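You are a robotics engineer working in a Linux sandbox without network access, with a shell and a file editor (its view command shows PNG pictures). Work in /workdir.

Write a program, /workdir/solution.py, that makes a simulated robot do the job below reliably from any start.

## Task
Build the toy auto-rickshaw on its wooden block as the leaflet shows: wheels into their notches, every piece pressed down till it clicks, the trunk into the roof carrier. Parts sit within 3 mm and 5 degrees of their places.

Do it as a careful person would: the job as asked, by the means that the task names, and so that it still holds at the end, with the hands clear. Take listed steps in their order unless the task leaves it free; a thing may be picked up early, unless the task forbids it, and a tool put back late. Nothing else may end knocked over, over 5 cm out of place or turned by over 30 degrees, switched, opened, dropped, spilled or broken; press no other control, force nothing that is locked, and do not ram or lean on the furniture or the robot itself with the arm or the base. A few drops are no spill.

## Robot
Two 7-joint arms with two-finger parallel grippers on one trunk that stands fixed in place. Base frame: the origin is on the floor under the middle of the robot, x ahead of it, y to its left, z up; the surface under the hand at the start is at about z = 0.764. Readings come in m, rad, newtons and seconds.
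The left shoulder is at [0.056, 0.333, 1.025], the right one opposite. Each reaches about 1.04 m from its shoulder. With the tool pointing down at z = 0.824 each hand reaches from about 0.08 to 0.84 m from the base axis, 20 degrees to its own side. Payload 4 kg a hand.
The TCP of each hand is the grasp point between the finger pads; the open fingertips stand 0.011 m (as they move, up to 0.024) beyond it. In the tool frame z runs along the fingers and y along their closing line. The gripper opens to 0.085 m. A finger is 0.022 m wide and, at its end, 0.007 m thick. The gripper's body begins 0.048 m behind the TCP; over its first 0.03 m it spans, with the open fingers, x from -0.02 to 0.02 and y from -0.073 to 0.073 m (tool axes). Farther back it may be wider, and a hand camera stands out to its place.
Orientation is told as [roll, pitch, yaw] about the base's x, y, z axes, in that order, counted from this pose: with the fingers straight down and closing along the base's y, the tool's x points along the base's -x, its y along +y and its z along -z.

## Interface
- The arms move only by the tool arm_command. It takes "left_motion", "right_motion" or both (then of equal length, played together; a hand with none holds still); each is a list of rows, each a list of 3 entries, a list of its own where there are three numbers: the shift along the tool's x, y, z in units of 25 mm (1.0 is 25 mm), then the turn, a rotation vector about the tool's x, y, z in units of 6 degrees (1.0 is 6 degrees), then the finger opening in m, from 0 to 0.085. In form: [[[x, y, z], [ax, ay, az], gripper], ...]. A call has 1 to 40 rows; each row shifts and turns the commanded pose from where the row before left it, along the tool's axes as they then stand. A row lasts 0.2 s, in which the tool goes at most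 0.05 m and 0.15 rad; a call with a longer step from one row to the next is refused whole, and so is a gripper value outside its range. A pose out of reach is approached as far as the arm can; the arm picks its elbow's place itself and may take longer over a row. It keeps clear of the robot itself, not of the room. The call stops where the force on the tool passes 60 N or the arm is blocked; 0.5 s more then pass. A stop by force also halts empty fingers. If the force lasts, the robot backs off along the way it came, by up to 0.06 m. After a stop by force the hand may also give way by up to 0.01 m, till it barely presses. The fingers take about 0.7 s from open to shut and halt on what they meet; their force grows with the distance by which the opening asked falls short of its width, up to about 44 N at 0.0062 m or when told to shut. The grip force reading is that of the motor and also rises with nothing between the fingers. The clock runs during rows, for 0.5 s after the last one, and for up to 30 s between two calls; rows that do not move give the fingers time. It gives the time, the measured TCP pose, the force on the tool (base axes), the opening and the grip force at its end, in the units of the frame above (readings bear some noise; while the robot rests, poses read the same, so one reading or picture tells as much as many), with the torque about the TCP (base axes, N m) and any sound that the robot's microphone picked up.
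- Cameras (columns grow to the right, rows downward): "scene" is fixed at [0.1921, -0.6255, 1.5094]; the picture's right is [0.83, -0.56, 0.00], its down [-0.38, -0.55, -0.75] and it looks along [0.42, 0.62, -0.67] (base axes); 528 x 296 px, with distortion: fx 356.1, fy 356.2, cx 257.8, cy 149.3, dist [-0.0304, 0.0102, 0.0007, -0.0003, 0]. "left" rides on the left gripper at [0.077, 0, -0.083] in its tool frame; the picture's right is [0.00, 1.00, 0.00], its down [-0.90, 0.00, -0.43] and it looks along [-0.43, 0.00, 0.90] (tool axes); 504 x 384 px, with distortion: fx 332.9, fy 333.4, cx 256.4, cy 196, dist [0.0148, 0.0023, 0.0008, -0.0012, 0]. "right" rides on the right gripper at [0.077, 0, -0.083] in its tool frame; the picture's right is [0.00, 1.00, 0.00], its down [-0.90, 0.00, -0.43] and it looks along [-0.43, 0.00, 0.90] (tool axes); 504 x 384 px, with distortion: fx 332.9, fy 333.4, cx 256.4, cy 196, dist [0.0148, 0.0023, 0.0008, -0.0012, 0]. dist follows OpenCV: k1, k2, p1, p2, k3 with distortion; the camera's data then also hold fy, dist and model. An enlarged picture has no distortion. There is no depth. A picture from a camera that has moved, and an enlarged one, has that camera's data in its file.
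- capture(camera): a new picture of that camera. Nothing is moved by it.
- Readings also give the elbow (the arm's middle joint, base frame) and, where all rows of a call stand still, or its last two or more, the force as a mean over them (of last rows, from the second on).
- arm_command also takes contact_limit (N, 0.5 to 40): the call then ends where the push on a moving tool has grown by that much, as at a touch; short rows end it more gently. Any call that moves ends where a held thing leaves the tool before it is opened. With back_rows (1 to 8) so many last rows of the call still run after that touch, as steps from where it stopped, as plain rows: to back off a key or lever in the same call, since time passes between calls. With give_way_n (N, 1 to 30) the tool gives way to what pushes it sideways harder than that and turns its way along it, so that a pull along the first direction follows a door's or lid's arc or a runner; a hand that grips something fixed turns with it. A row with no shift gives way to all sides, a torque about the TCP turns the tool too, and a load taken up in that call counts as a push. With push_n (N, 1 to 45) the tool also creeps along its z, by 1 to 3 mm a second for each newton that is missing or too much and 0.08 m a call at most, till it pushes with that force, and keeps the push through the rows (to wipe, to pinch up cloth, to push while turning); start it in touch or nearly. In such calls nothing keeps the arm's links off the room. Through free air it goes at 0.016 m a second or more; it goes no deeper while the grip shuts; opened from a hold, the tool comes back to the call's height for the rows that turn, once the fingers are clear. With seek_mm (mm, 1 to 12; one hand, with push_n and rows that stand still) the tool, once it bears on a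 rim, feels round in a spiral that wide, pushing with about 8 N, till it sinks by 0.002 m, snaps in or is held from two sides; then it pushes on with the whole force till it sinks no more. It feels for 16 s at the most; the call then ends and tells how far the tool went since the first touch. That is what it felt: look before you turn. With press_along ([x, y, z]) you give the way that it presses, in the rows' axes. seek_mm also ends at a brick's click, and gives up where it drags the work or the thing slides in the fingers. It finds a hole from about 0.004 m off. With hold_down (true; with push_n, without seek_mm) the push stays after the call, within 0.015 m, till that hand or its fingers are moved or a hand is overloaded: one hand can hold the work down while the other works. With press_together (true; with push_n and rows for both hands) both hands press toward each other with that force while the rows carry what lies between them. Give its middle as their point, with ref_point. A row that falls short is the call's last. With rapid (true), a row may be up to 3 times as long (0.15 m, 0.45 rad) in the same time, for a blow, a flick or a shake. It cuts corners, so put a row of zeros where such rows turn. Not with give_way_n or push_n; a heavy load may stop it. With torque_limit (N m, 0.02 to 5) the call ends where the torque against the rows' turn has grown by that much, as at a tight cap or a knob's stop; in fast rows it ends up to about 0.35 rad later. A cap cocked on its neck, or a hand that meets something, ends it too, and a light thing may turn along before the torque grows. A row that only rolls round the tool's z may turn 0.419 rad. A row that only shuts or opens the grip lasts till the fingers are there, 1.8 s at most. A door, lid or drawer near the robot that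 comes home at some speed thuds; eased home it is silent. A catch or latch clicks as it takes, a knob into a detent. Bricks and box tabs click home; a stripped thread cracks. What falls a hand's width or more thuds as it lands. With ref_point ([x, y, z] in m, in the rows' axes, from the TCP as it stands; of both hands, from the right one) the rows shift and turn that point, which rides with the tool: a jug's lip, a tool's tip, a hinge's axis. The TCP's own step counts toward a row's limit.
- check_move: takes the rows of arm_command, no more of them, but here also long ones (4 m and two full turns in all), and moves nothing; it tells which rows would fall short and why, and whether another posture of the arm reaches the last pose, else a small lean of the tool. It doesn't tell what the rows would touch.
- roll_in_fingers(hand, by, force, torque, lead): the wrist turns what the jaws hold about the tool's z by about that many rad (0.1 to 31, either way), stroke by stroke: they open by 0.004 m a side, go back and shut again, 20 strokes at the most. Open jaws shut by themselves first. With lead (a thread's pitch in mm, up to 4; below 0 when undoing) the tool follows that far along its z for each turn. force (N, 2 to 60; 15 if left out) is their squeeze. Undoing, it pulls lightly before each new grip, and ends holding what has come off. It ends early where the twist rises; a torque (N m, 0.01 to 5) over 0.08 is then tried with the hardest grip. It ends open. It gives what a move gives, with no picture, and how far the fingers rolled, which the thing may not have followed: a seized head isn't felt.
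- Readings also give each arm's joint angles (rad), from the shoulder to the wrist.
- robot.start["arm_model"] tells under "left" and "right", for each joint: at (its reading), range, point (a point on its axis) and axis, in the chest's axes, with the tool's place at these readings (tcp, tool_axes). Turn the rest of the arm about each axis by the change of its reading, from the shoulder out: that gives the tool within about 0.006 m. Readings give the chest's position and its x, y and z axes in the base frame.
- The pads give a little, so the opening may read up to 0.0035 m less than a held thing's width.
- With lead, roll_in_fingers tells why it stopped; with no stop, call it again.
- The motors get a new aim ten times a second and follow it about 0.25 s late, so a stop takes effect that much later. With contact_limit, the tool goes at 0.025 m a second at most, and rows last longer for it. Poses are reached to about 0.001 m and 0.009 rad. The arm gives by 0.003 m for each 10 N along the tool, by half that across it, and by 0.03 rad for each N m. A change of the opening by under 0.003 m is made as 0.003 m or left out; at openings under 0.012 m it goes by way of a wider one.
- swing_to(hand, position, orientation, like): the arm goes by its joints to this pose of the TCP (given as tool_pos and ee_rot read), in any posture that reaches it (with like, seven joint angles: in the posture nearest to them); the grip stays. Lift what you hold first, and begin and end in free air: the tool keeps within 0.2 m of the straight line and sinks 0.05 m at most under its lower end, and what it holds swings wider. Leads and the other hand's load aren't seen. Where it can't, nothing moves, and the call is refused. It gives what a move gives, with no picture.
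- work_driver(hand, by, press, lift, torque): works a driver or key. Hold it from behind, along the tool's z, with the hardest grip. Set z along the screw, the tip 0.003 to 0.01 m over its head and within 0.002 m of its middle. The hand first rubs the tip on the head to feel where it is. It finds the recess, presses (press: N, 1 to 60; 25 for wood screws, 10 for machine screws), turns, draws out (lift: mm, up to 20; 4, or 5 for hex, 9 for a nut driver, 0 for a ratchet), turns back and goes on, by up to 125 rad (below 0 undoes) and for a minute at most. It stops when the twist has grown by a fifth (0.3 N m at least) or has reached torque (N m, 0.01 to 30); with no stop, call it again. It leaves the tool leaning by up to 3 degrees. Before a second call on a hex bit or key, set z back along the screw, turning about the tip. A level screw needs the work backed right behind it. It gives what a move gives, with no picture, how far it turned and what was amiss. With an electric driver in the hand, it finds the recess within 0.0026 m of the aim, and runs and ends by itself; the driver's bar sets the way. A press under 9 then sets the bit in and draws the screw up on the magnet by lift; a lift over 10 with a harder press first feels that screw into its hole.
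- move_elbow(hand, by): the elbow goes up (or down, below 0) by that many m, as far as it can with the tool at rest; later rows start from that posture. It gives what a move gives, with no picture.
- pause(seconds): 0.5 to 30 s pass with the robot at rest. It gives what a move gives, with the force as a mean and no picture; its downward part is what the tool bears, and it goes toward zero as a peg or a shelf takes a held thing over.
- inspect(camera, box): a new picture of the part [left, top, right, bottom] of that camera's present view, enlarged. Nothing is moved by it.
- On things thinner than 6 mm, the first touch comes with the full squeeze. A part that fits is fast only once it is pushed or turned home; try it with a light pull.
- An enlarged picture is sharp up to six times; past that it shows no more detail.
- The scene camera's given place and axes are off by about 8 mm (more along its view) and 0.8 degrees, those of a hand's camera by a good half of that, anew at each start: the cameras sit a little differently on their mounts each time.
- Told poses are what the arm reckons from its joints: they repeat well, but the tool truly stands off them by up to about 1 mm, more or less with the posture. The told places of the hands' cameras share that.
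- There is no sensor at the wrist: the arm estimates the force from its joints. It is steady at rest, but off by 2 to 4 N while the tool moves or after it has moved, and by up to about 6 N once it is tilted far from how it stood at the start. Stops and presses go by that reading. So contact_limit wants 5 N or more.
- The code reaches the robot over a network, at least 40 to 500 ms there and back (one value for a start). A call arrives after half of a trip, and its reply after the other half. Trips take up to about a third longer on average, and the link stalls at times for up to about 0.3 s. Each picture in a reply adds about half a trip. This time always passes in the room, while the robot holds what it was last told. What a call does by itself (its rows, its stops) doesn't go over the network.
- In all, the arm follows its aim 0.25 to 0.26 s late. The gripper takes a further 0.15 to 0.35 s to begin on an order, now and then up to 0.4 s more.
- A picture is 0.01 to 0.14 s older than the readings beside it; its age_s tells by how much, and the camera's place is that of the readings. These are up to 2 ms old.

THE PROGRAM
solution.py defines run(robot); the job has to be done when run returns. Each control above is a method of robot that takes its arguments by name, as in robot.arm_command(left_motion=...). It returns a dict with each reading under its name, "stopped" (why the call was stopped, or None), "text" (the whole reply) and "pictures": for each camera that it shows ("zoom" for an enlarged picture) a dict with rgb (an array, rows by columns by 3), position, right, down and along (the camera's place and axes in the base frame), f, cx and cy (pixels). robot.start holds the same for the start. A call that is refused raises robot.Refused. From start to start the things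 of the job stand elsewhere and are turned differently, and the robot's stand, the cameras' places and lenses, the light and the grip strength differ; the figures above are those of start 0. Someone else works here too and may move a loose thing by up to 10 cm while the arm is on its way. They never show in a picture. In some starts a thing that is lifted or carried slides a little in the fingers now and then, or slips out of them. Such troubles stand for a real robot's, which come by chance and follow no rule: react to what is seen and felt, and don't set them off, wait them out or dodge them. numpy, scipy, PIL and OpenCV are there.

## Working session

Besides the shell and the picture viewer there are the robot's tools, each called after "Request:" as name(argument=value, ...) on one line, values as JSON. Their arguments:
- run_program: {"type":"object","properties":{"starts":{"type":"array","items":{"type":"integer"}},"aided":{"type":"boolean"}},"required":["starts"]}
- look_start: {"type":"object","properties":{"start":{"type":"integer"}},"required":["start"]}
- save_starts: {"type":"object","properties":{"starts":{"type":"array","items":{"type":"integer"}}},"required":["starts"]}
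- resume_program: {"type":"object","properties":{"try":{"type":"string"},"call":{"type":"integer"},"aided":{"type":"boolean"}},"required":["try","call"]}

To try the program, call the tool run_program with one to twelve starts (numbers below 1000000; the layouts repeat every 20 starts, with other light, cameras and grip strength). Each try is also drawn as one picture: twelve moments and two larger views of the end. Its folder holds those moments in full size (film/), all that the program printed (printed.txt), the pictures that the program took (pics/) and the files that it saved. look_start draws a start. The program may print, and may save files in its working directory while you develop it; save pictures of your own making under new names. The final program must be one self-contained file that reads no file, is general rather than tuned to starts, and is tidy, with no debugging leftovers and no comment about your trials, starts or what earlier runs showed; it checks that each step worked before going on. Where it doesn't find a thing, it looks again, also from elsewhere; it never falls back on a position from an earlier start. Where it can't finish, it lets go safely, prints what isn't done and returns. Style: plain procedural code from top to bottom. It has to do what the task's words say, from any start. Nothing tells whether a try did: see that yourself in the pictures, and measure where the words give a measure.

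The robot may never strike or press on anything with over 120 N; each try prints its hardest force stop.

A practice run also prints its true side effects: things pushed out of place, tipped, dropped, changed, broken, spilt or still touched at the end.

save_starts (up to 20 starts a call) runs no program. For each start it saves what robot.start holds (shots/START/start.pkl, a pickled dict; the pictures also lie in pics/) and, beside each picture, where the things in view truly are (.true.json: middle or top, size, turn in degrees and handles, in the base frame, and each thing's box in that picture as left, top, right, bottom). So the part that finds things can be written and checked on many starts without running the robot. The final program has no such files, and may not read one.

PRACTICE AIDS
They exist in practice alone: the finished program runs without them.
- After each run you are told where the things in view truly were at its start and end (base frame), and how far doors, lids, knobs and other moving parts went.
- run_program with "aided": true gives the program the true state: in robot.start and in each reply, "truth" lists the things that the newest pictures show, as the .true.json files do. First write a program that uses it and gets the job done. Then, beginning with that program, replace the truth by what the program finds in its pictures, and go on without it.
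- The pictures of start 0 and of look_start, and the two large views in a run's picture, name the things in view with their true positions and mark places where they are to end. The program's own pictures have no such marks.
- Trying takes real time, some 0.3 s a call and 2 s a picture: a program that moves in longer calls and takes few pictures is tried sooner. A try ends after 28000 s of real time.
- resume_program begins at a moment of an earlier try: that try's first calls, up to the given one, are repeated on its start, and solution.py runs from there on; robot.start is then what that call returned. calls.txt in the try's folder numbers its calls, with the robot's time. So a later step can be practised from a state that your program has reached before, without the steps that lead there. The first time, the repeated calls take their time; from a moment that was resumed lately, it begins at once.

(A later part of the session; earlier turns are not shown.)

```bash
cd /workdir && ls && wc -l src/*.py *.py
```

```text
base0.py
base1.py
build.sh
bundle.pkl
bundle.py
cal13.pkl
calib0.py
fitm.py
mont.py
ortho.py
params.json
pics
pm.py
rect.py
runs
shots
show.py
solution.py
src
start0
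stitch.py
sv.py
t1.py
t2.py
t3.py
t4.py
t5.py
t6.py
t7.py
t8.py
t9.py
tab.py
tab.txt
x_collect.py
    15 src/0_head.py
   239 src/a_geo.py
   216 src/b_models.py
   103 src/c_edge.py
   192 src/d_arm.py
    75 src/e_cam.py
    28 src/f_world.py
    97 base0.py
    96 base1.py
    77 bundle.py
    48 calib0.py
    23 fitm.py
    21 mont.py
    19 ortho.py
    63 pm.py
    31 rect.py
    15 show.py
   909 solution.py
    15 stitch.py
     9 sv.py
    11 t1.py
     9 t2.py
    15 t3.py
    11 t4.py
    10 t5.py
     7 t6.py
    14 t7.py
    16 t8.py
    14 t9.py
    12 tab.py
    28 x_collect.py
  2438 total
```

```bash
cd /workdir && cat src/0_head.py src/a_geo.py src/b_models.py
```

```text
"""Builds the toy auto-rickshaw on its wooden block, piece by piece in the leaflet's order.

Every piece is known by a small model of convex solids. The hand cameras find the pieces by fitting these models to
their pictures; a planner chooses hand and grasp, if need be with a stop on the board for a new grip; each piece is
pushed home till it clicks and is then checked by sight.
"""

import functools
import itertools

import cv2
import numpy as np
from scipy.spatial import ConvexHull
from scipy.spatial.transform import Rotation

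# ---------------------------------------------------------------- rigid motions

EX, EY, EZ = np.eye(3)
MM = 0.001


def unit(v):
    return v / np.maximum(np.linalg.norm(v, axis=-1, keepdims=True), 1e-12)


def rotation(vector):
    return Rotation.from_rotvec(vector).as_matrix()


def rotation_vector(R):
    return Rotation.from_matrix(R).as_rotvec()


def about(axis, degrees):
    return rotation(np.multiply.outer(np.radians(degrees), axis))


def turn_between(a, b):
    """Rotation vector of the shortest turn that takes direction a to direction b."""
    axis = np.cross(a, b)
    sine = np.linalg.norm(axis)
    if sine < 1e-9:
        axis = np.cross(a, EX if abs(a[0]) < 0.9 else EY)
    return unit(axis) * np.arctan2(sine, a @ b)


def rigid(R=np.eye(3), p=(0, 0, 0)):
    T = np.eye(4)
    T[:3, :3], T[:3, 3] = R, p
    return T


def offset(x, y, z):
    """A shift given in millimetres."""
    return rigid(p=np.array([x, y, z]) * MM)


def inverse(T):
    return rigid(T[:3, :3].T, -T[:3, :3].T @ T[:3, 3])


def carry(T, points):
    return points @ T[:3, :3].T + T[:3, 3]


def shifted(T, vector):
    return rigid(T[:3, :3], T[:3, 3] + vector)


def nudged(T, step, pivot):
    """T shifted by step[:3] and turned by step[3:] about the pivot."""
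    R = rotation(step[3:])
    return rigid(R, pivot + step[:3] - R @ pivot) @ T


def angle_between(A, B):
    return np.degrees(np.arccos(np.clip((np.trace(A[:3, :3].T @ B[:3, :3]) - 1) / 2, -1, 1)))


def sphere_points(count):
    k = np.arange(count) + 0.5
    z, a = 1 - 2 * k / count, k * np.pi * (3 - np.sqrt(5))
    return np.stack([np.sqrt(1 - z * z) * np.cos(a), np.sqrt(1 - z * z) * np.sin(a), z], 1)


# ---------------------------------------------------------------- shapes made of convex solids (given in mm)

COLOURS = ["green", "black", "red", "yellow", "blue", "white", "grey", "tan", "chrome", "wood", "walnut"]


def solid(points, colour, radius=0.0):
    """The convex hull of the points, grown by a radius that rounds its edges."""
    points = np.array(points, float) * MM
    hull = ConvexHull(points)
    planes, face = np.unique(np.round(hull.equations, 7) + 0.0, axis=0, return_inverse=True)
    edges = []
    for i, corners in enumerate(hull.simplices):
        for k, j in enumerate(hull.neighbors[i]):
            a, b = planes[face[i], :3], planes[face[j], :3]
            if i < j and a @ b < 0.99999:
                edges.append([*points[np.delete(corners, k)], a, b])
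    return dict(planes=planes, edges=np.array(edges), corners=points[hull.vertices], colour=COLOURS.index(colour),
                radius=radius * MM, facets=points[hull.simplices], facet_normals=hull.equations[:, :3])


def span(extent):
    """A (from, to) pair stays as it is; a single number is a width about zero."""
    return (-extent / 2, extent / 2) if np.isscalar(extent) else tuple(sorted(extent))


def box(x, y, z, colour, radius=0.0):
    sides = [(low + radius, high - radius) for low, high in map(span, (x, y, z))]
    return solid(list(itertools.product(*sides)), colour, radius)


def prism(outline, y, colour):
    """An outline in x and z, drawn out along y."""
    return solid([(x, side, z) for x, z in outline for side in span(y)], colour)


def turned(axis, profile, colour, centre=(0, 0, 0), sides=24):
    """A solid of revolution; the profile lists (place on the axis, radius)."""
    a = np.arange(sides) * 2 * np.pi / sides
    grow = 2 / (1 + np.cos(np.pi / sides))
    rings = [np.stack([np.full(sides, h), grow * r * np.cos(a), grow * r * np.sin(a)], 1) for h, r in profile]
    return solid(np.roll(np.vstack(rings), axis, 1) + centre, colour)


def peg(x, y, colour):
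    """The peg with a chamfered tip under a part's origin."""
    return solid([(i * (x / 2 - c), j * (y / 2 - c), z) for z, c in ((0, 0), (-6.1, 0), (-7.3, 1.2))
                  for i in (-1, 1) for j in (-1, 1)], colour)


def mouth(centre, x, y, axis=2):
    """The rim of a rectangular opening in a face whose outward normal is +axis."""
    u, v, n = np.roll(np.eye(3), 2 - axis, 1)
    c = np.array(centre) * MM
    return [[c + (s * a * p - b * q) * MM / 2, c + (s * a * p + b * q) * MM / 2, n, -s * a]
            for a, p, b, q in ((u, x, v, y), (v, y, u, x)) for s in (-1, 1)]


def depth_outside(shape, points):
    """For each point and solid: how far the point lies outside the solid's planes (below 0: inside)."""
    planes = shape["planes"]
    return np.maximum.reduceat(points @ planes[:, :3].T + planes[:, 3], shape["first"], axis=-1)


def build_shape(solids, rims=(), pitch=2.0):
    """Joins solids into a shape with sample points on its outer edges and on its skin."""
    planes = [s["planes"] - [0, 0, 0, s["radius"]] for s in solids]
    shape = dict(planes=np.vstack(planes), first=np.cumsum([0] + [len(p) for p in planes[:-1]]),
                 radii=np.array([s["radius"] for s in solids]), colours=np.array([s["colour"] for s in solids]))
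    shape["plane_radii"] = np.repeat(shape["radii"], [len(p) for p in planes])
    corners = np.unique(np.vstack([s["corners"] + s["radius"] * d for s in solids for d in (EX, EY, EZ, -EX, -EY, -EZ)]),
                        axis=0)
    shape["hull"] = corners[ConvexHull(corners).vertices]
    shape["bounds"] = np.array([corners.min(0), corners.max(0)])
    shape["middle"] = shape["bounds"].mean(0)
    shape["reach"] = np.linalg.norm(corners - shape["middle"], axis=1).max()

    rows = []
    groups = [(s["edges"], s["radius"], s["colour"], 0) for s in solids] + [(rims, 0.0, solids[0]["colour"], 1)]
    for edges, radius, colour, is_rim in groups:
        for a, b, n1, n2 in edges:
            length = np.linalg.norm(b - a)
            count = max(1, int(length / (pitch * MM)))
            if length > 1.4 * MM:
                rows += [[*(a + (b - a) * (k + 0.5) / count), *((b - a) / length), *n1, *n2, radius, colour, is_rim]
                         for k in range(count)]
    rows = np.array(rows)
    p, along, n1, n2 = np.split(rows[:, :12], 4, axis=1)
    radius, colour, is_rim = rows[:, 12], rows[:, 13].astype(int), rows[:, 14] > 0
    outer = p + unit(n1 + n2) * radius[:, None]
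    keep = depth_outside(shape, outer).min(1) > -0.1 * MM - 0.3 * radius
    shape["probes"] = np.vstack([corners, outer[keep & ~is_rim]])
    covered = np.ones(len(p), bool)
    for n, other in ((n1, n2), (n2, n1)):
        beyond = unit(other - n * (other * n).sum(1, keepdims=True)) * 0.4 * MM
        under = depth_outside(shape, p + beyond - n * 0.1 * MM) < 0
        open_above = depth_outside(shape, p + beyond + n * 0.1 * MM).min(1) > 0
        seam = (under & (shape["colours"] == colour[:, None])).any(1) & open_above & ((n * other).sum(1) < 0.9)
        keep &= ~seam | (radius > 0)
        covered &= depth_outside(shape, p - beyond + n * 0.1 * MM).min(1) < 0
    keep = (keep & (~covered | (radius > 0))) | is_rim
    shape["edge"] = dict(p=p[keep], along=along[keep], n1=n1[keep], n2=n2[keep], radius=radius[keep],
                         colour=colour[keep], rim=is_rim[keep], sharp=(n1 * n2).sum(1)[keep] < 0.85)

    random = np.random.default_rng(0)
    skin = []
    for s in solids:
        a, b, c = s["facets"].transpose(1, 0, 2)
        area = np.linalg.norm(np.cross(b - a, c - a), axis=1) / 2
        pick = random.choice(len(area), int(area.sum() / (1.5 * pitch * MM) ** 2) + 4, p=area / area.sum())
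        w = random.dirichlet(np.ones(3), len(pick))
        n = s["facet_normals"][pick]
        skin.append(np.c_[(s["facets"][pick] * w[:, :, None]).sum(1) + n * s["radius"], n, np.full(len(n), s["colour"])])
    skin = random.permutation(np.vstack(skin))
    skin = skin[depth_outside(shape, skin[:, :3] + skin[:, 3:6] * 0.2 * MM).min(1) > 0]
    shape["skin"] = dict(p=skin[:, :3], n=skin[:, 3:6], colour=skin[:, 6].astype(int))
    return shape


def hidden(shape, eye, points, shrink=0.25 * MM):
    """Which of the points the shape hides from the eye (all in the shape's own axes)."""
    normals = shape["planes"][:, :3].astype(np.float32)
    at_eye = (normals @ eye + shape["planes"][:, 3] + shrink + 0.45 * shape["plane_radii"]).astype(np.float32)
    slope = (points - eye).astype(np.float32) @ normals.T
    slope[slope == 0] = 1e-12
    t = -at_eye / slope
    enter = np.maximum.reduceat(np.where(slope < 0, t, 0), shape["first"], axis=1)
    leave = np.minimum.reduceat(np.where(slope > 0, t, 1), shape["first"], axis=1)
    return (enter < leave).any(1)


def visible_edges(shape, eye):
    """The edge samples seen from the eye: points, directions, outward normals, colours, outline flags."""
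    e = shape["edge"]
    sight = eye - e["p"]
    front1, front2 = (e["n1"] * sight).sum(1) > 0, (e["n2"] * sight).sum(1) > 0
    outline = (front1 != front2) & ~e["rim"]
    use = np.flatnonzero(np.where(e["rim"], front1, outline | (front1 & front2 & e["sharp"])))
    mean = unit(e["n1"][use] + e["n2"][use])
    out = unit(np.cross(e["along"][use], sight[use]))
    out *= np.where((out * mean).sum(1, keepdims=True) < 0, -1, 1)
    p = e["p"][use] + np.where(outline[use, None], out, mean) * e["radius"][use, None]
    seen = ~hidden(shape, eye, p)
    use = use[seen]
    return dict(p=p[seen], along=e["along"][use], out=out[seen], colour=e["colour"][use], outline=outline[use],
                soft=~outline[use] & (e["radius"][use] > 1.2 * MM))


def visible_skin(shape, eye, count):
    s = shape["skin"]
    use = np.flatnonzero((unit(eye - s["p"]) * s["n"]).sum(1) > 0.25)[:2 * count]
    use = use[~hidden(shape, eye, s["p"][use])][:count]
    return s["p"][use], s["colour"][use]


def clearance(shape, T, others, limit):
    """The least gap between the shape and the other (shape, pose) things, looked at up to the limit only."""
    gap = limit
    middle = carry(T, shape["middle"])
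    for other, U in others:
        local = (middle - U[:3, 3]) @ U[:3, :3]
        if np.linalg.norm(local - np.clip(local, *other["bounds"])) > shape["reach"] + limit:
            continue
        between = inverse(U) @ T
        for body, points in ((other, carry(between, shape["probes"])),
                             (shape, carry(inverse(between), other["probes"]))):
            near = ((points > body["bounds"][0] - limit) & (points < body["bounds"][1] + limit)).all(1)
            if near.any():
                gap = min(gap, depth_outside(body, points[near]).min())
    return gap
# ---------------------------------------------------------------- the kit
# Vehicle axes: x forward, z up, origin in the mouth of the frame's main socket. A piece's origin is its peg's root.

def pair(make):
    return [make(-1), make(1)]


def frame_model():
    solids = [box((-50, 55), 72, (-16, 0), "grey"), box((-125.3, -117.3), 54, (-16, 0), "grey"),
              box((55, 77), 40, (-16, 0), "grey")]
    for back, notch, front, inner, outer in ((-125.3, -85.3, -50, 27, 36), (77, 105.2, 118.2, 9, 18)):
        for y in ((inner, outer), (-inner, -outer)):
            solids.append(box((back, front), y, (-16, -8), "grey"))
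            solids += [prism([(end, -8), (end, 0), (notch + s * 5.2, 0), (notch + s * 3.8, -2), (notch + s * 3.8, -8)],
                             y, "grey") for end, s in ((back, -1), (front, 1))]
    return solids, mouth((0, 0, 0), 40.8, 24.8) + mouth((66, 0, 0), 10.8, 22.8)


def tyre(y):
    return [turned(1, [(y - 7.5, 22), (y - 4.5, 24.9), (y + 4.5, 24.9), (y + 7.5, 22)], "black", sides=28),
            turned(1, [(y - 7.8, 15), (y + 7.8, 15)], "yellow", sides=20)]


def axle_model():
    return tyre(-45.5) + tyre(45.5) + [turned(1, [(-45, 3.5), (45, 3.5)], "chrome", sides=12)], []


def wheel_model():
    return tyre(0) + [turned(1, [(-17, 3.5), (17, 3.5)], "chrome", sides=12)], []


def floor_model():
    sockets = [(-115, 0, 10.6, 40.6), (-76, 0, 24.6, 30.6), (7, 0, 16.6, 22.6), (30, 0, 8.6, 8.6),
               (46.5, 0, 9.6, 40.6), (-8, 48, 60.6, 4.6), (-8, -48, 60.6, 4.6)]
    return ([box((-55, 55), 110, (0, 9), "green"), box((-125, -55), 74, (0, 9), "green"),
             box((-17, -9), 55.6, (6, 43.2), "green", 1.9), peg(40, 24, "green")],
            [rim for x, y, length, width in sockets for rim in mouth((x, y, 9), length, width)])


def mudguard_model():
    cheek = [(8, 0), (43.4, 0), (57.6, 19.7), (57.6, 21), (46, 25), (8, 25)]
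    return ([box((-11, 46), 35.7, (25, 35), "green"), box((-11, 8), 35.7, (0, 25), "green"), peg(10, 22, "green"),
             prism([(46, 35), (59, 30.5), (66.4, 19.6), (64.2, 17.8), (46, 25)], 35.7, "green"),
             *pair(lambda s: prism(cheek, (s * 17.85, s * 13.85), "green"))], mouth((30, 0, 35), 10.6, 10.6))


def headlamp_model():
    return [turned(0, [(-11.1, 5.9), (-4.1, 10.8), (8.2, 10.8)], "chrome", (0, 0, 13.9)),
            turned(0, [(8.2, 10), (10.6, 7.6), (12, 2)], "yellow", (0, 0, 13.9)),
            box(14, 14, (0, 6), "grey", 0.6), peg(10, 10, "chrome")], []


def driver_seat_model():
    return [box(24, 33.8, (0, 24), "tan", 4), peg(16, 22, "tan")], []


def passenger_seat_model():
    return [box((-22.8, 18.8), 67.4, (0, 21.7), "red", 3.6), box((-22.8, -12.2), 67.4, (17, 55.7), "red", 3.6),
            peg(24, 30, "red")], []


def handlebar_model():
    return [box(10.2, 10.8, (0, 51), "black", 0.6), turned(1, [(-17, 4.1), (17, 4.1)], "black", (0, 0, 53), 16),
            peg(8, 8, "black"), *pair(lambda s: turned(1, [(s * 17, 5.1), (s * 33, 5.1)], "red", (0, 0, 53), 16))], []


def shell_model():
    return ([box(20, 109.8, (51, 89.2), "black"), box(20, 109.8, (17, 51), "green"), box(20, 73, (0, 17), "green"),
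             peg(10, 40, "green"), box((-10.6, -9), 60.5, (60, 80), "white"), box((-10.6, -9), 106, (42, 47), "yellow"),
             *pair(lambda s: box((-11, -9), (s * 36, s * 50), (24, 32), "red")),
             *pair(lambda s: box((10, 56.4), (s * 50.4, s * 54.7), (17, 51), "green")),
             *pair(lambda s: prism([(10, 51), (42.4, 51), (27, 88.8), (10, 88.8)], (s * 50.4, s * 54.7), "black"))],
            mouth((0, 0, 89.2), 10.6, 36.8))


def cowl_model():
    return ([box(17, 83.9, (40, 49), "green"), box(17, 83.9, (0, 42.5), "green", 2.2), peg(9, 40, "green"),
             box((7, 8.9), 80, (32.5, 38), "yellow"),
             *pair(lambda s: box((7, 9), (s * 28, s * 38), (20, 28), "yellow"))], mouth((0, 0, 49), 4.6, 48.6))


def windscreen_model():
    return [box(6, 82, (0, 5.8), "black"), box(6, 82, (35, 39.8), "black"), peg(4, 48, "black"),
            *pair(lambda s: box(6, (s * 35, s * 41), (5.8, 35), "black"))], []


def door_model():
    return [box(85.7, 5, (0, 80.8), "green"), peg(60, 4, "green"), box(85, 5.8, (21.8, 26.8), "yellow")], []


def canopy_model():
    visor = [(152, 11.6), (166.6, 8.9), (175.3, 0.4), (173.9, -2.3), (152, 4.6)]
    return [box((-13.6, 153), 114, (0, 11.6), "black", 0.4), prism(visor, 109.6, "black"), peg(10, 36, "black"),
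            box((106, 115.6), 43.7, (8, 32.5), "yellow", 2.6)], mouth((48.4, 0, 11.6), 24.6, 20.6)


def carrier_model():
    return [box(68, 54, (0, 3.8), "white"), peg(24, 20, "white"),
            *pair(lambda s: box((s * 28, s * 34), 54, (3.8, 13.3), "white")),
            *pair(lambda s: box(56, (s * 20, s * 27), (3.8, 13.3), "white"))], []


def trunk_model():
    return [box(54, 37.6, (0.3, 25.7), "blue", 1.6),
            *pair(lambda s: box((s * 13.7, s * 16.3), 38.4, (0, 26), "yellow", 1))], []


BOARD_TOP, TRAY_TOP, TABLE_TOP = -33, -25, -41


def board_model():
    fittings = [((-410, -155), (-109.5, 196.5), TRAY_TOP), ((160, 400), (-109.5, 196.5), TRAY_TOP),
                ((105, 160), (97, 153), TRAY_TOP), ((-88, -81.5), (88, 201), -28), ((-49, -42.5), (88, 201), -28),
                ((2.5, 9.5), (124.5, 168), -28), ((41, 48), (124.5, 168), -28), ((7.5, 43), (127.5, 136.5), -20.7),
                ((7.5, 43), (154, 165), -20.7), ((-57.7, 62.2), 87.5, -17), ((-125.4, -114.5), 69, -17),
                ((-135.6, -125.5), 59, -11), *pair(lambda s: ((-50, 62.2), (s * 36.3, s * 43.8), -11)),
                *pair(lambda s: ((56, 62.2), (s * 21, s * 36.3), -11))]
    return [box((-424, 415), (-119, 210), (TABLE_TOP, BOARD_TOP), "wood"),
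            *[box(x, y, (BOARD_TOP, top), "walnut") for x, y, top in fittings]], []


HALF_TURN = [np.eye(4), rigid(about(EZ, 180))]
ROLLING = [rigid(about(EZ, flip) @ about(EY, spin)) for flip in (0, 180) for spin in range(0, 360, 15)]


def piece(model, place, pocket, pinches, twins=(np.eye(4),), clicks=True):
    """place and pocket: where the origin goes and where the board keeps it. twins: turns that leave it the same.

    A pinch is (closing axis, x range, y range, z range): a box whose two faces across that axis the pads may hold."""
    return dict(model=model, place=offset(*place), pocket=offset(*pocket), pinches=pinches, twins=twins, clicks=clicks)


DOOR_PINCHES = [(1, 85, 5, (0, 81)), (2, (32, 43), 5, (0, 81)), (2, (-43, -32), 5, (0, 81))]
KIT = {
    "rear axle": piece(axle_model, (-85.3, 0, -4.5), (-65.3, 145, -8),
                       [(0, 7, 60, 2), (1, 34, (38, 53), 34), (0, 50, (41, 50), 2)], ROLLING, False),
    "front wheel": piece(wheel_model, (105.2, 0, -4.5), (25, 145, -8),
                         [(1, 20, 15.4, (6, 21)), (0, 50, 9, 2)], ROLLING, False),
    "floor": piece(floor_model, (0, 0, 0), (-240, -50, TRAY_TOP),
                   [(0, (-17, -9), 52, (9, 41)), (1, (-16, -10), 55.6, (9, 41)), (1, (-125, -55), 74, (0, 9)),
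                    (1, 40, 24, (-6, 0)), (2, 110, 110, (0, 9))]),
    "mudguard": piece(mudguard_model, (66, 0, 0), (-193, 145, TRAY_TOP),
                      [(1, (-11, 46), 35.7, (0, 35)), (2, (8, 43), 35.7, (0, 35)), (2, 8, 20, (-7.3, 35))]),
    "headlamp": piece(headlamp_model, (96, 0, 35), (-185, 65, TRAY_TOP),
                      [(1, (-4, 8), 21.6, (13, 15)), (0, (-11.1, 12), 6, (11, 17)), (1, 13, 14, (0, 4))]),
    "driver seat": piece(driver_seat_model, (7, 0, 9), (-295, 65, TRAY_TOP),
                         [(0, 24, 26, (4, 20)), (1, 16, 33.8, (4, 20)), (2, 14, 20, (-7.3, 24))], HALF_TURN),
    "passenger seat": piece(passenger_seat_model, (-76, 0, 9), (-375, 65, TRAY_TOP),
                            [(0, (-22.8, -12.2), 60, (23, 52)), (1, (-19, 15), 67.4, (4, 18)),
                             (1, (-19, -16), 67.4, (18, 52)), (0, (-22.8, 18.8), 60, (4, 18)),
                             *pair(lambda s: (2, (-10, 15), (s * 16, s * 30), (0, 21.7)))]),
    "handlebar": piece(handlebar_model, (30, 0, 9), (-240, 65, TRAY_TOP),
                       [(0, 10.2, 10, (0, 54)), (1, 9, 10.8, (0, 47)), (1, 7, 66, (50, 56))], HALF_TURN),
    "rear shell": piece(shell_model, (-115, 0, 9), (341, 125, TRAY_TOP),
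                        [(0, (-10.3, 10), 100, (17, 89)), (0, 20, 73, (0, 17)), (1, 20, 73, (0, 17)),
                         *pair(lambda s: (1, (12, 56), (s * 50.4, s * 54.7), (17, 51))),
                         *pair(lambda s: (2, (12, 26), (s * 50.4, s * 54.7), (17, 88.8)))]),
    "cowl": piece(cowl_model, (46.5, 0, 9), (280, 125, TRAY_TOP),
                  [(0, (-8.5, 8.7), 82, (2, 49)), (2, 8, 38, (-7.3, 49)),
                   *pair(lambda s: (2, 14, (s * 22, s * 41), (0, 49)))]),
    "windscreen": piece(windscreen_model, (46.5, 0, 58), (230, 125, TRAY_TOP),
                        [(0, 6, 82, (35, 39.8)), (2, 3, 46, (-7.3, 39.8)),
                         *pair(lambda s: (0, 6, (s * 35, s * 41), (0, 39.8)))], HALF_TURN),
    "right door": piece(door_model, (-8, -48, 9), (-355, 130, TRAY_TOP), DOOR_PINCHES, HALF_TURN),
    "left door": piece(door_model, (-8, 48, 9), (-355, 170, TRAY_TOP), DOOR_PINCHES, HALF_TURN),
    "canopy": piece(canopy_model, (-115, 0, 98.2), (196.5, -50, TRAY_TOP),
                    [(0, (106, 115.6), 38, (12, 30)), (1, (108, 113.6), 43.7, (12, 30)), (0, 10, 36, (-6, 0)),
                     (2, (-13, 152), 114, (0, 11.6))]),
    "roof carrier": piece(carrier_model, (-66.6, 0, 109.8), (130, 125, TRAY_TOP),
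                          [(1, 68, 54, (0, 13.3)), (0, 68, 54, (0, 13.3))], HALF_TURN),
    "trunk": piece(trunk_model, (-66.6, 0, 113.6), (375, 45, TRAY_TOP),
                   [(1, 50, 37.8, (2, 24)), (0, 54, 34, (2, 24)), (2, 50, 34, (0, 26))], HALF_TURN, False),
}


@functools.cache
def shape_of(model, pitch=2.0):
    return build_shape(*model(), pitch=pitch)


# ---------------------------------------------------------------- the gripper (tool axes)

PAD_WIDTH, PAD_LENGTH, WIDEST = 22, 37.5, 85


def fingertip(opening):
    """How far the fingertips stand beyond the TCP; they swing forward as they shut (mm)."""
    return np.sqrt(57.5 ** 2 - (opening / 2 - 5.7) ** 2) - 33


@functools.cache
def finger_shape(opening):
    y, tip = opening / 2, fingertip(opening)

    def link(outline, width, s):
        return solid([(x, s * out, z) for out, z in outline for x in span(width)], "black")

    solids = []
    for s in (-1, 1):
        solids += [box(PAD_WIDTH, (s * y, s * (y + 7)), (tip - PAD_LENGTH, tip), "black"),
                   box(15, (s * (y + 7), s * (y + 13.5)), (tip - PAD_LENGTH, tip - 6), "black"),
                   link([(y, tip - 37.5), (y + 14, tip - 35), (y + 31, tip - 38), (y + 33, tip - 56), (y - 3, tip - 56)],
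                        28, s),
                   link([(y - 3, tip - 54), (y + 33, tip - 54), (67, -62), (69, -93), (6, -93), (6, -70)], 39, s)]
    return build_shape(solids, pitch=3.0)


def wrist_model():
    palm = [(x, s * y, z) for x in (-17, 17) for s in (-1, 1) for y, z in ((20, -45), (42, -76), (42, -95))]
    return [solid(palm, "black"), turned(2, [(-78, 22), (-95, 39), (-150, 39)], "black", sides=8),
            turned(2, [(-150, 48), (-350, 48)], "black", sides=8), box((-54, -30), 54, (-122, -82), "black"),
            prism([(30, -125), (30, -100), (58, -84), (80, -74), (98, -104), (76, -118)], 34, "black")], []


def hand_shapes(opening):
    return finger_shape(round(opening)), shape_of(wrist_model, 8.0)
```

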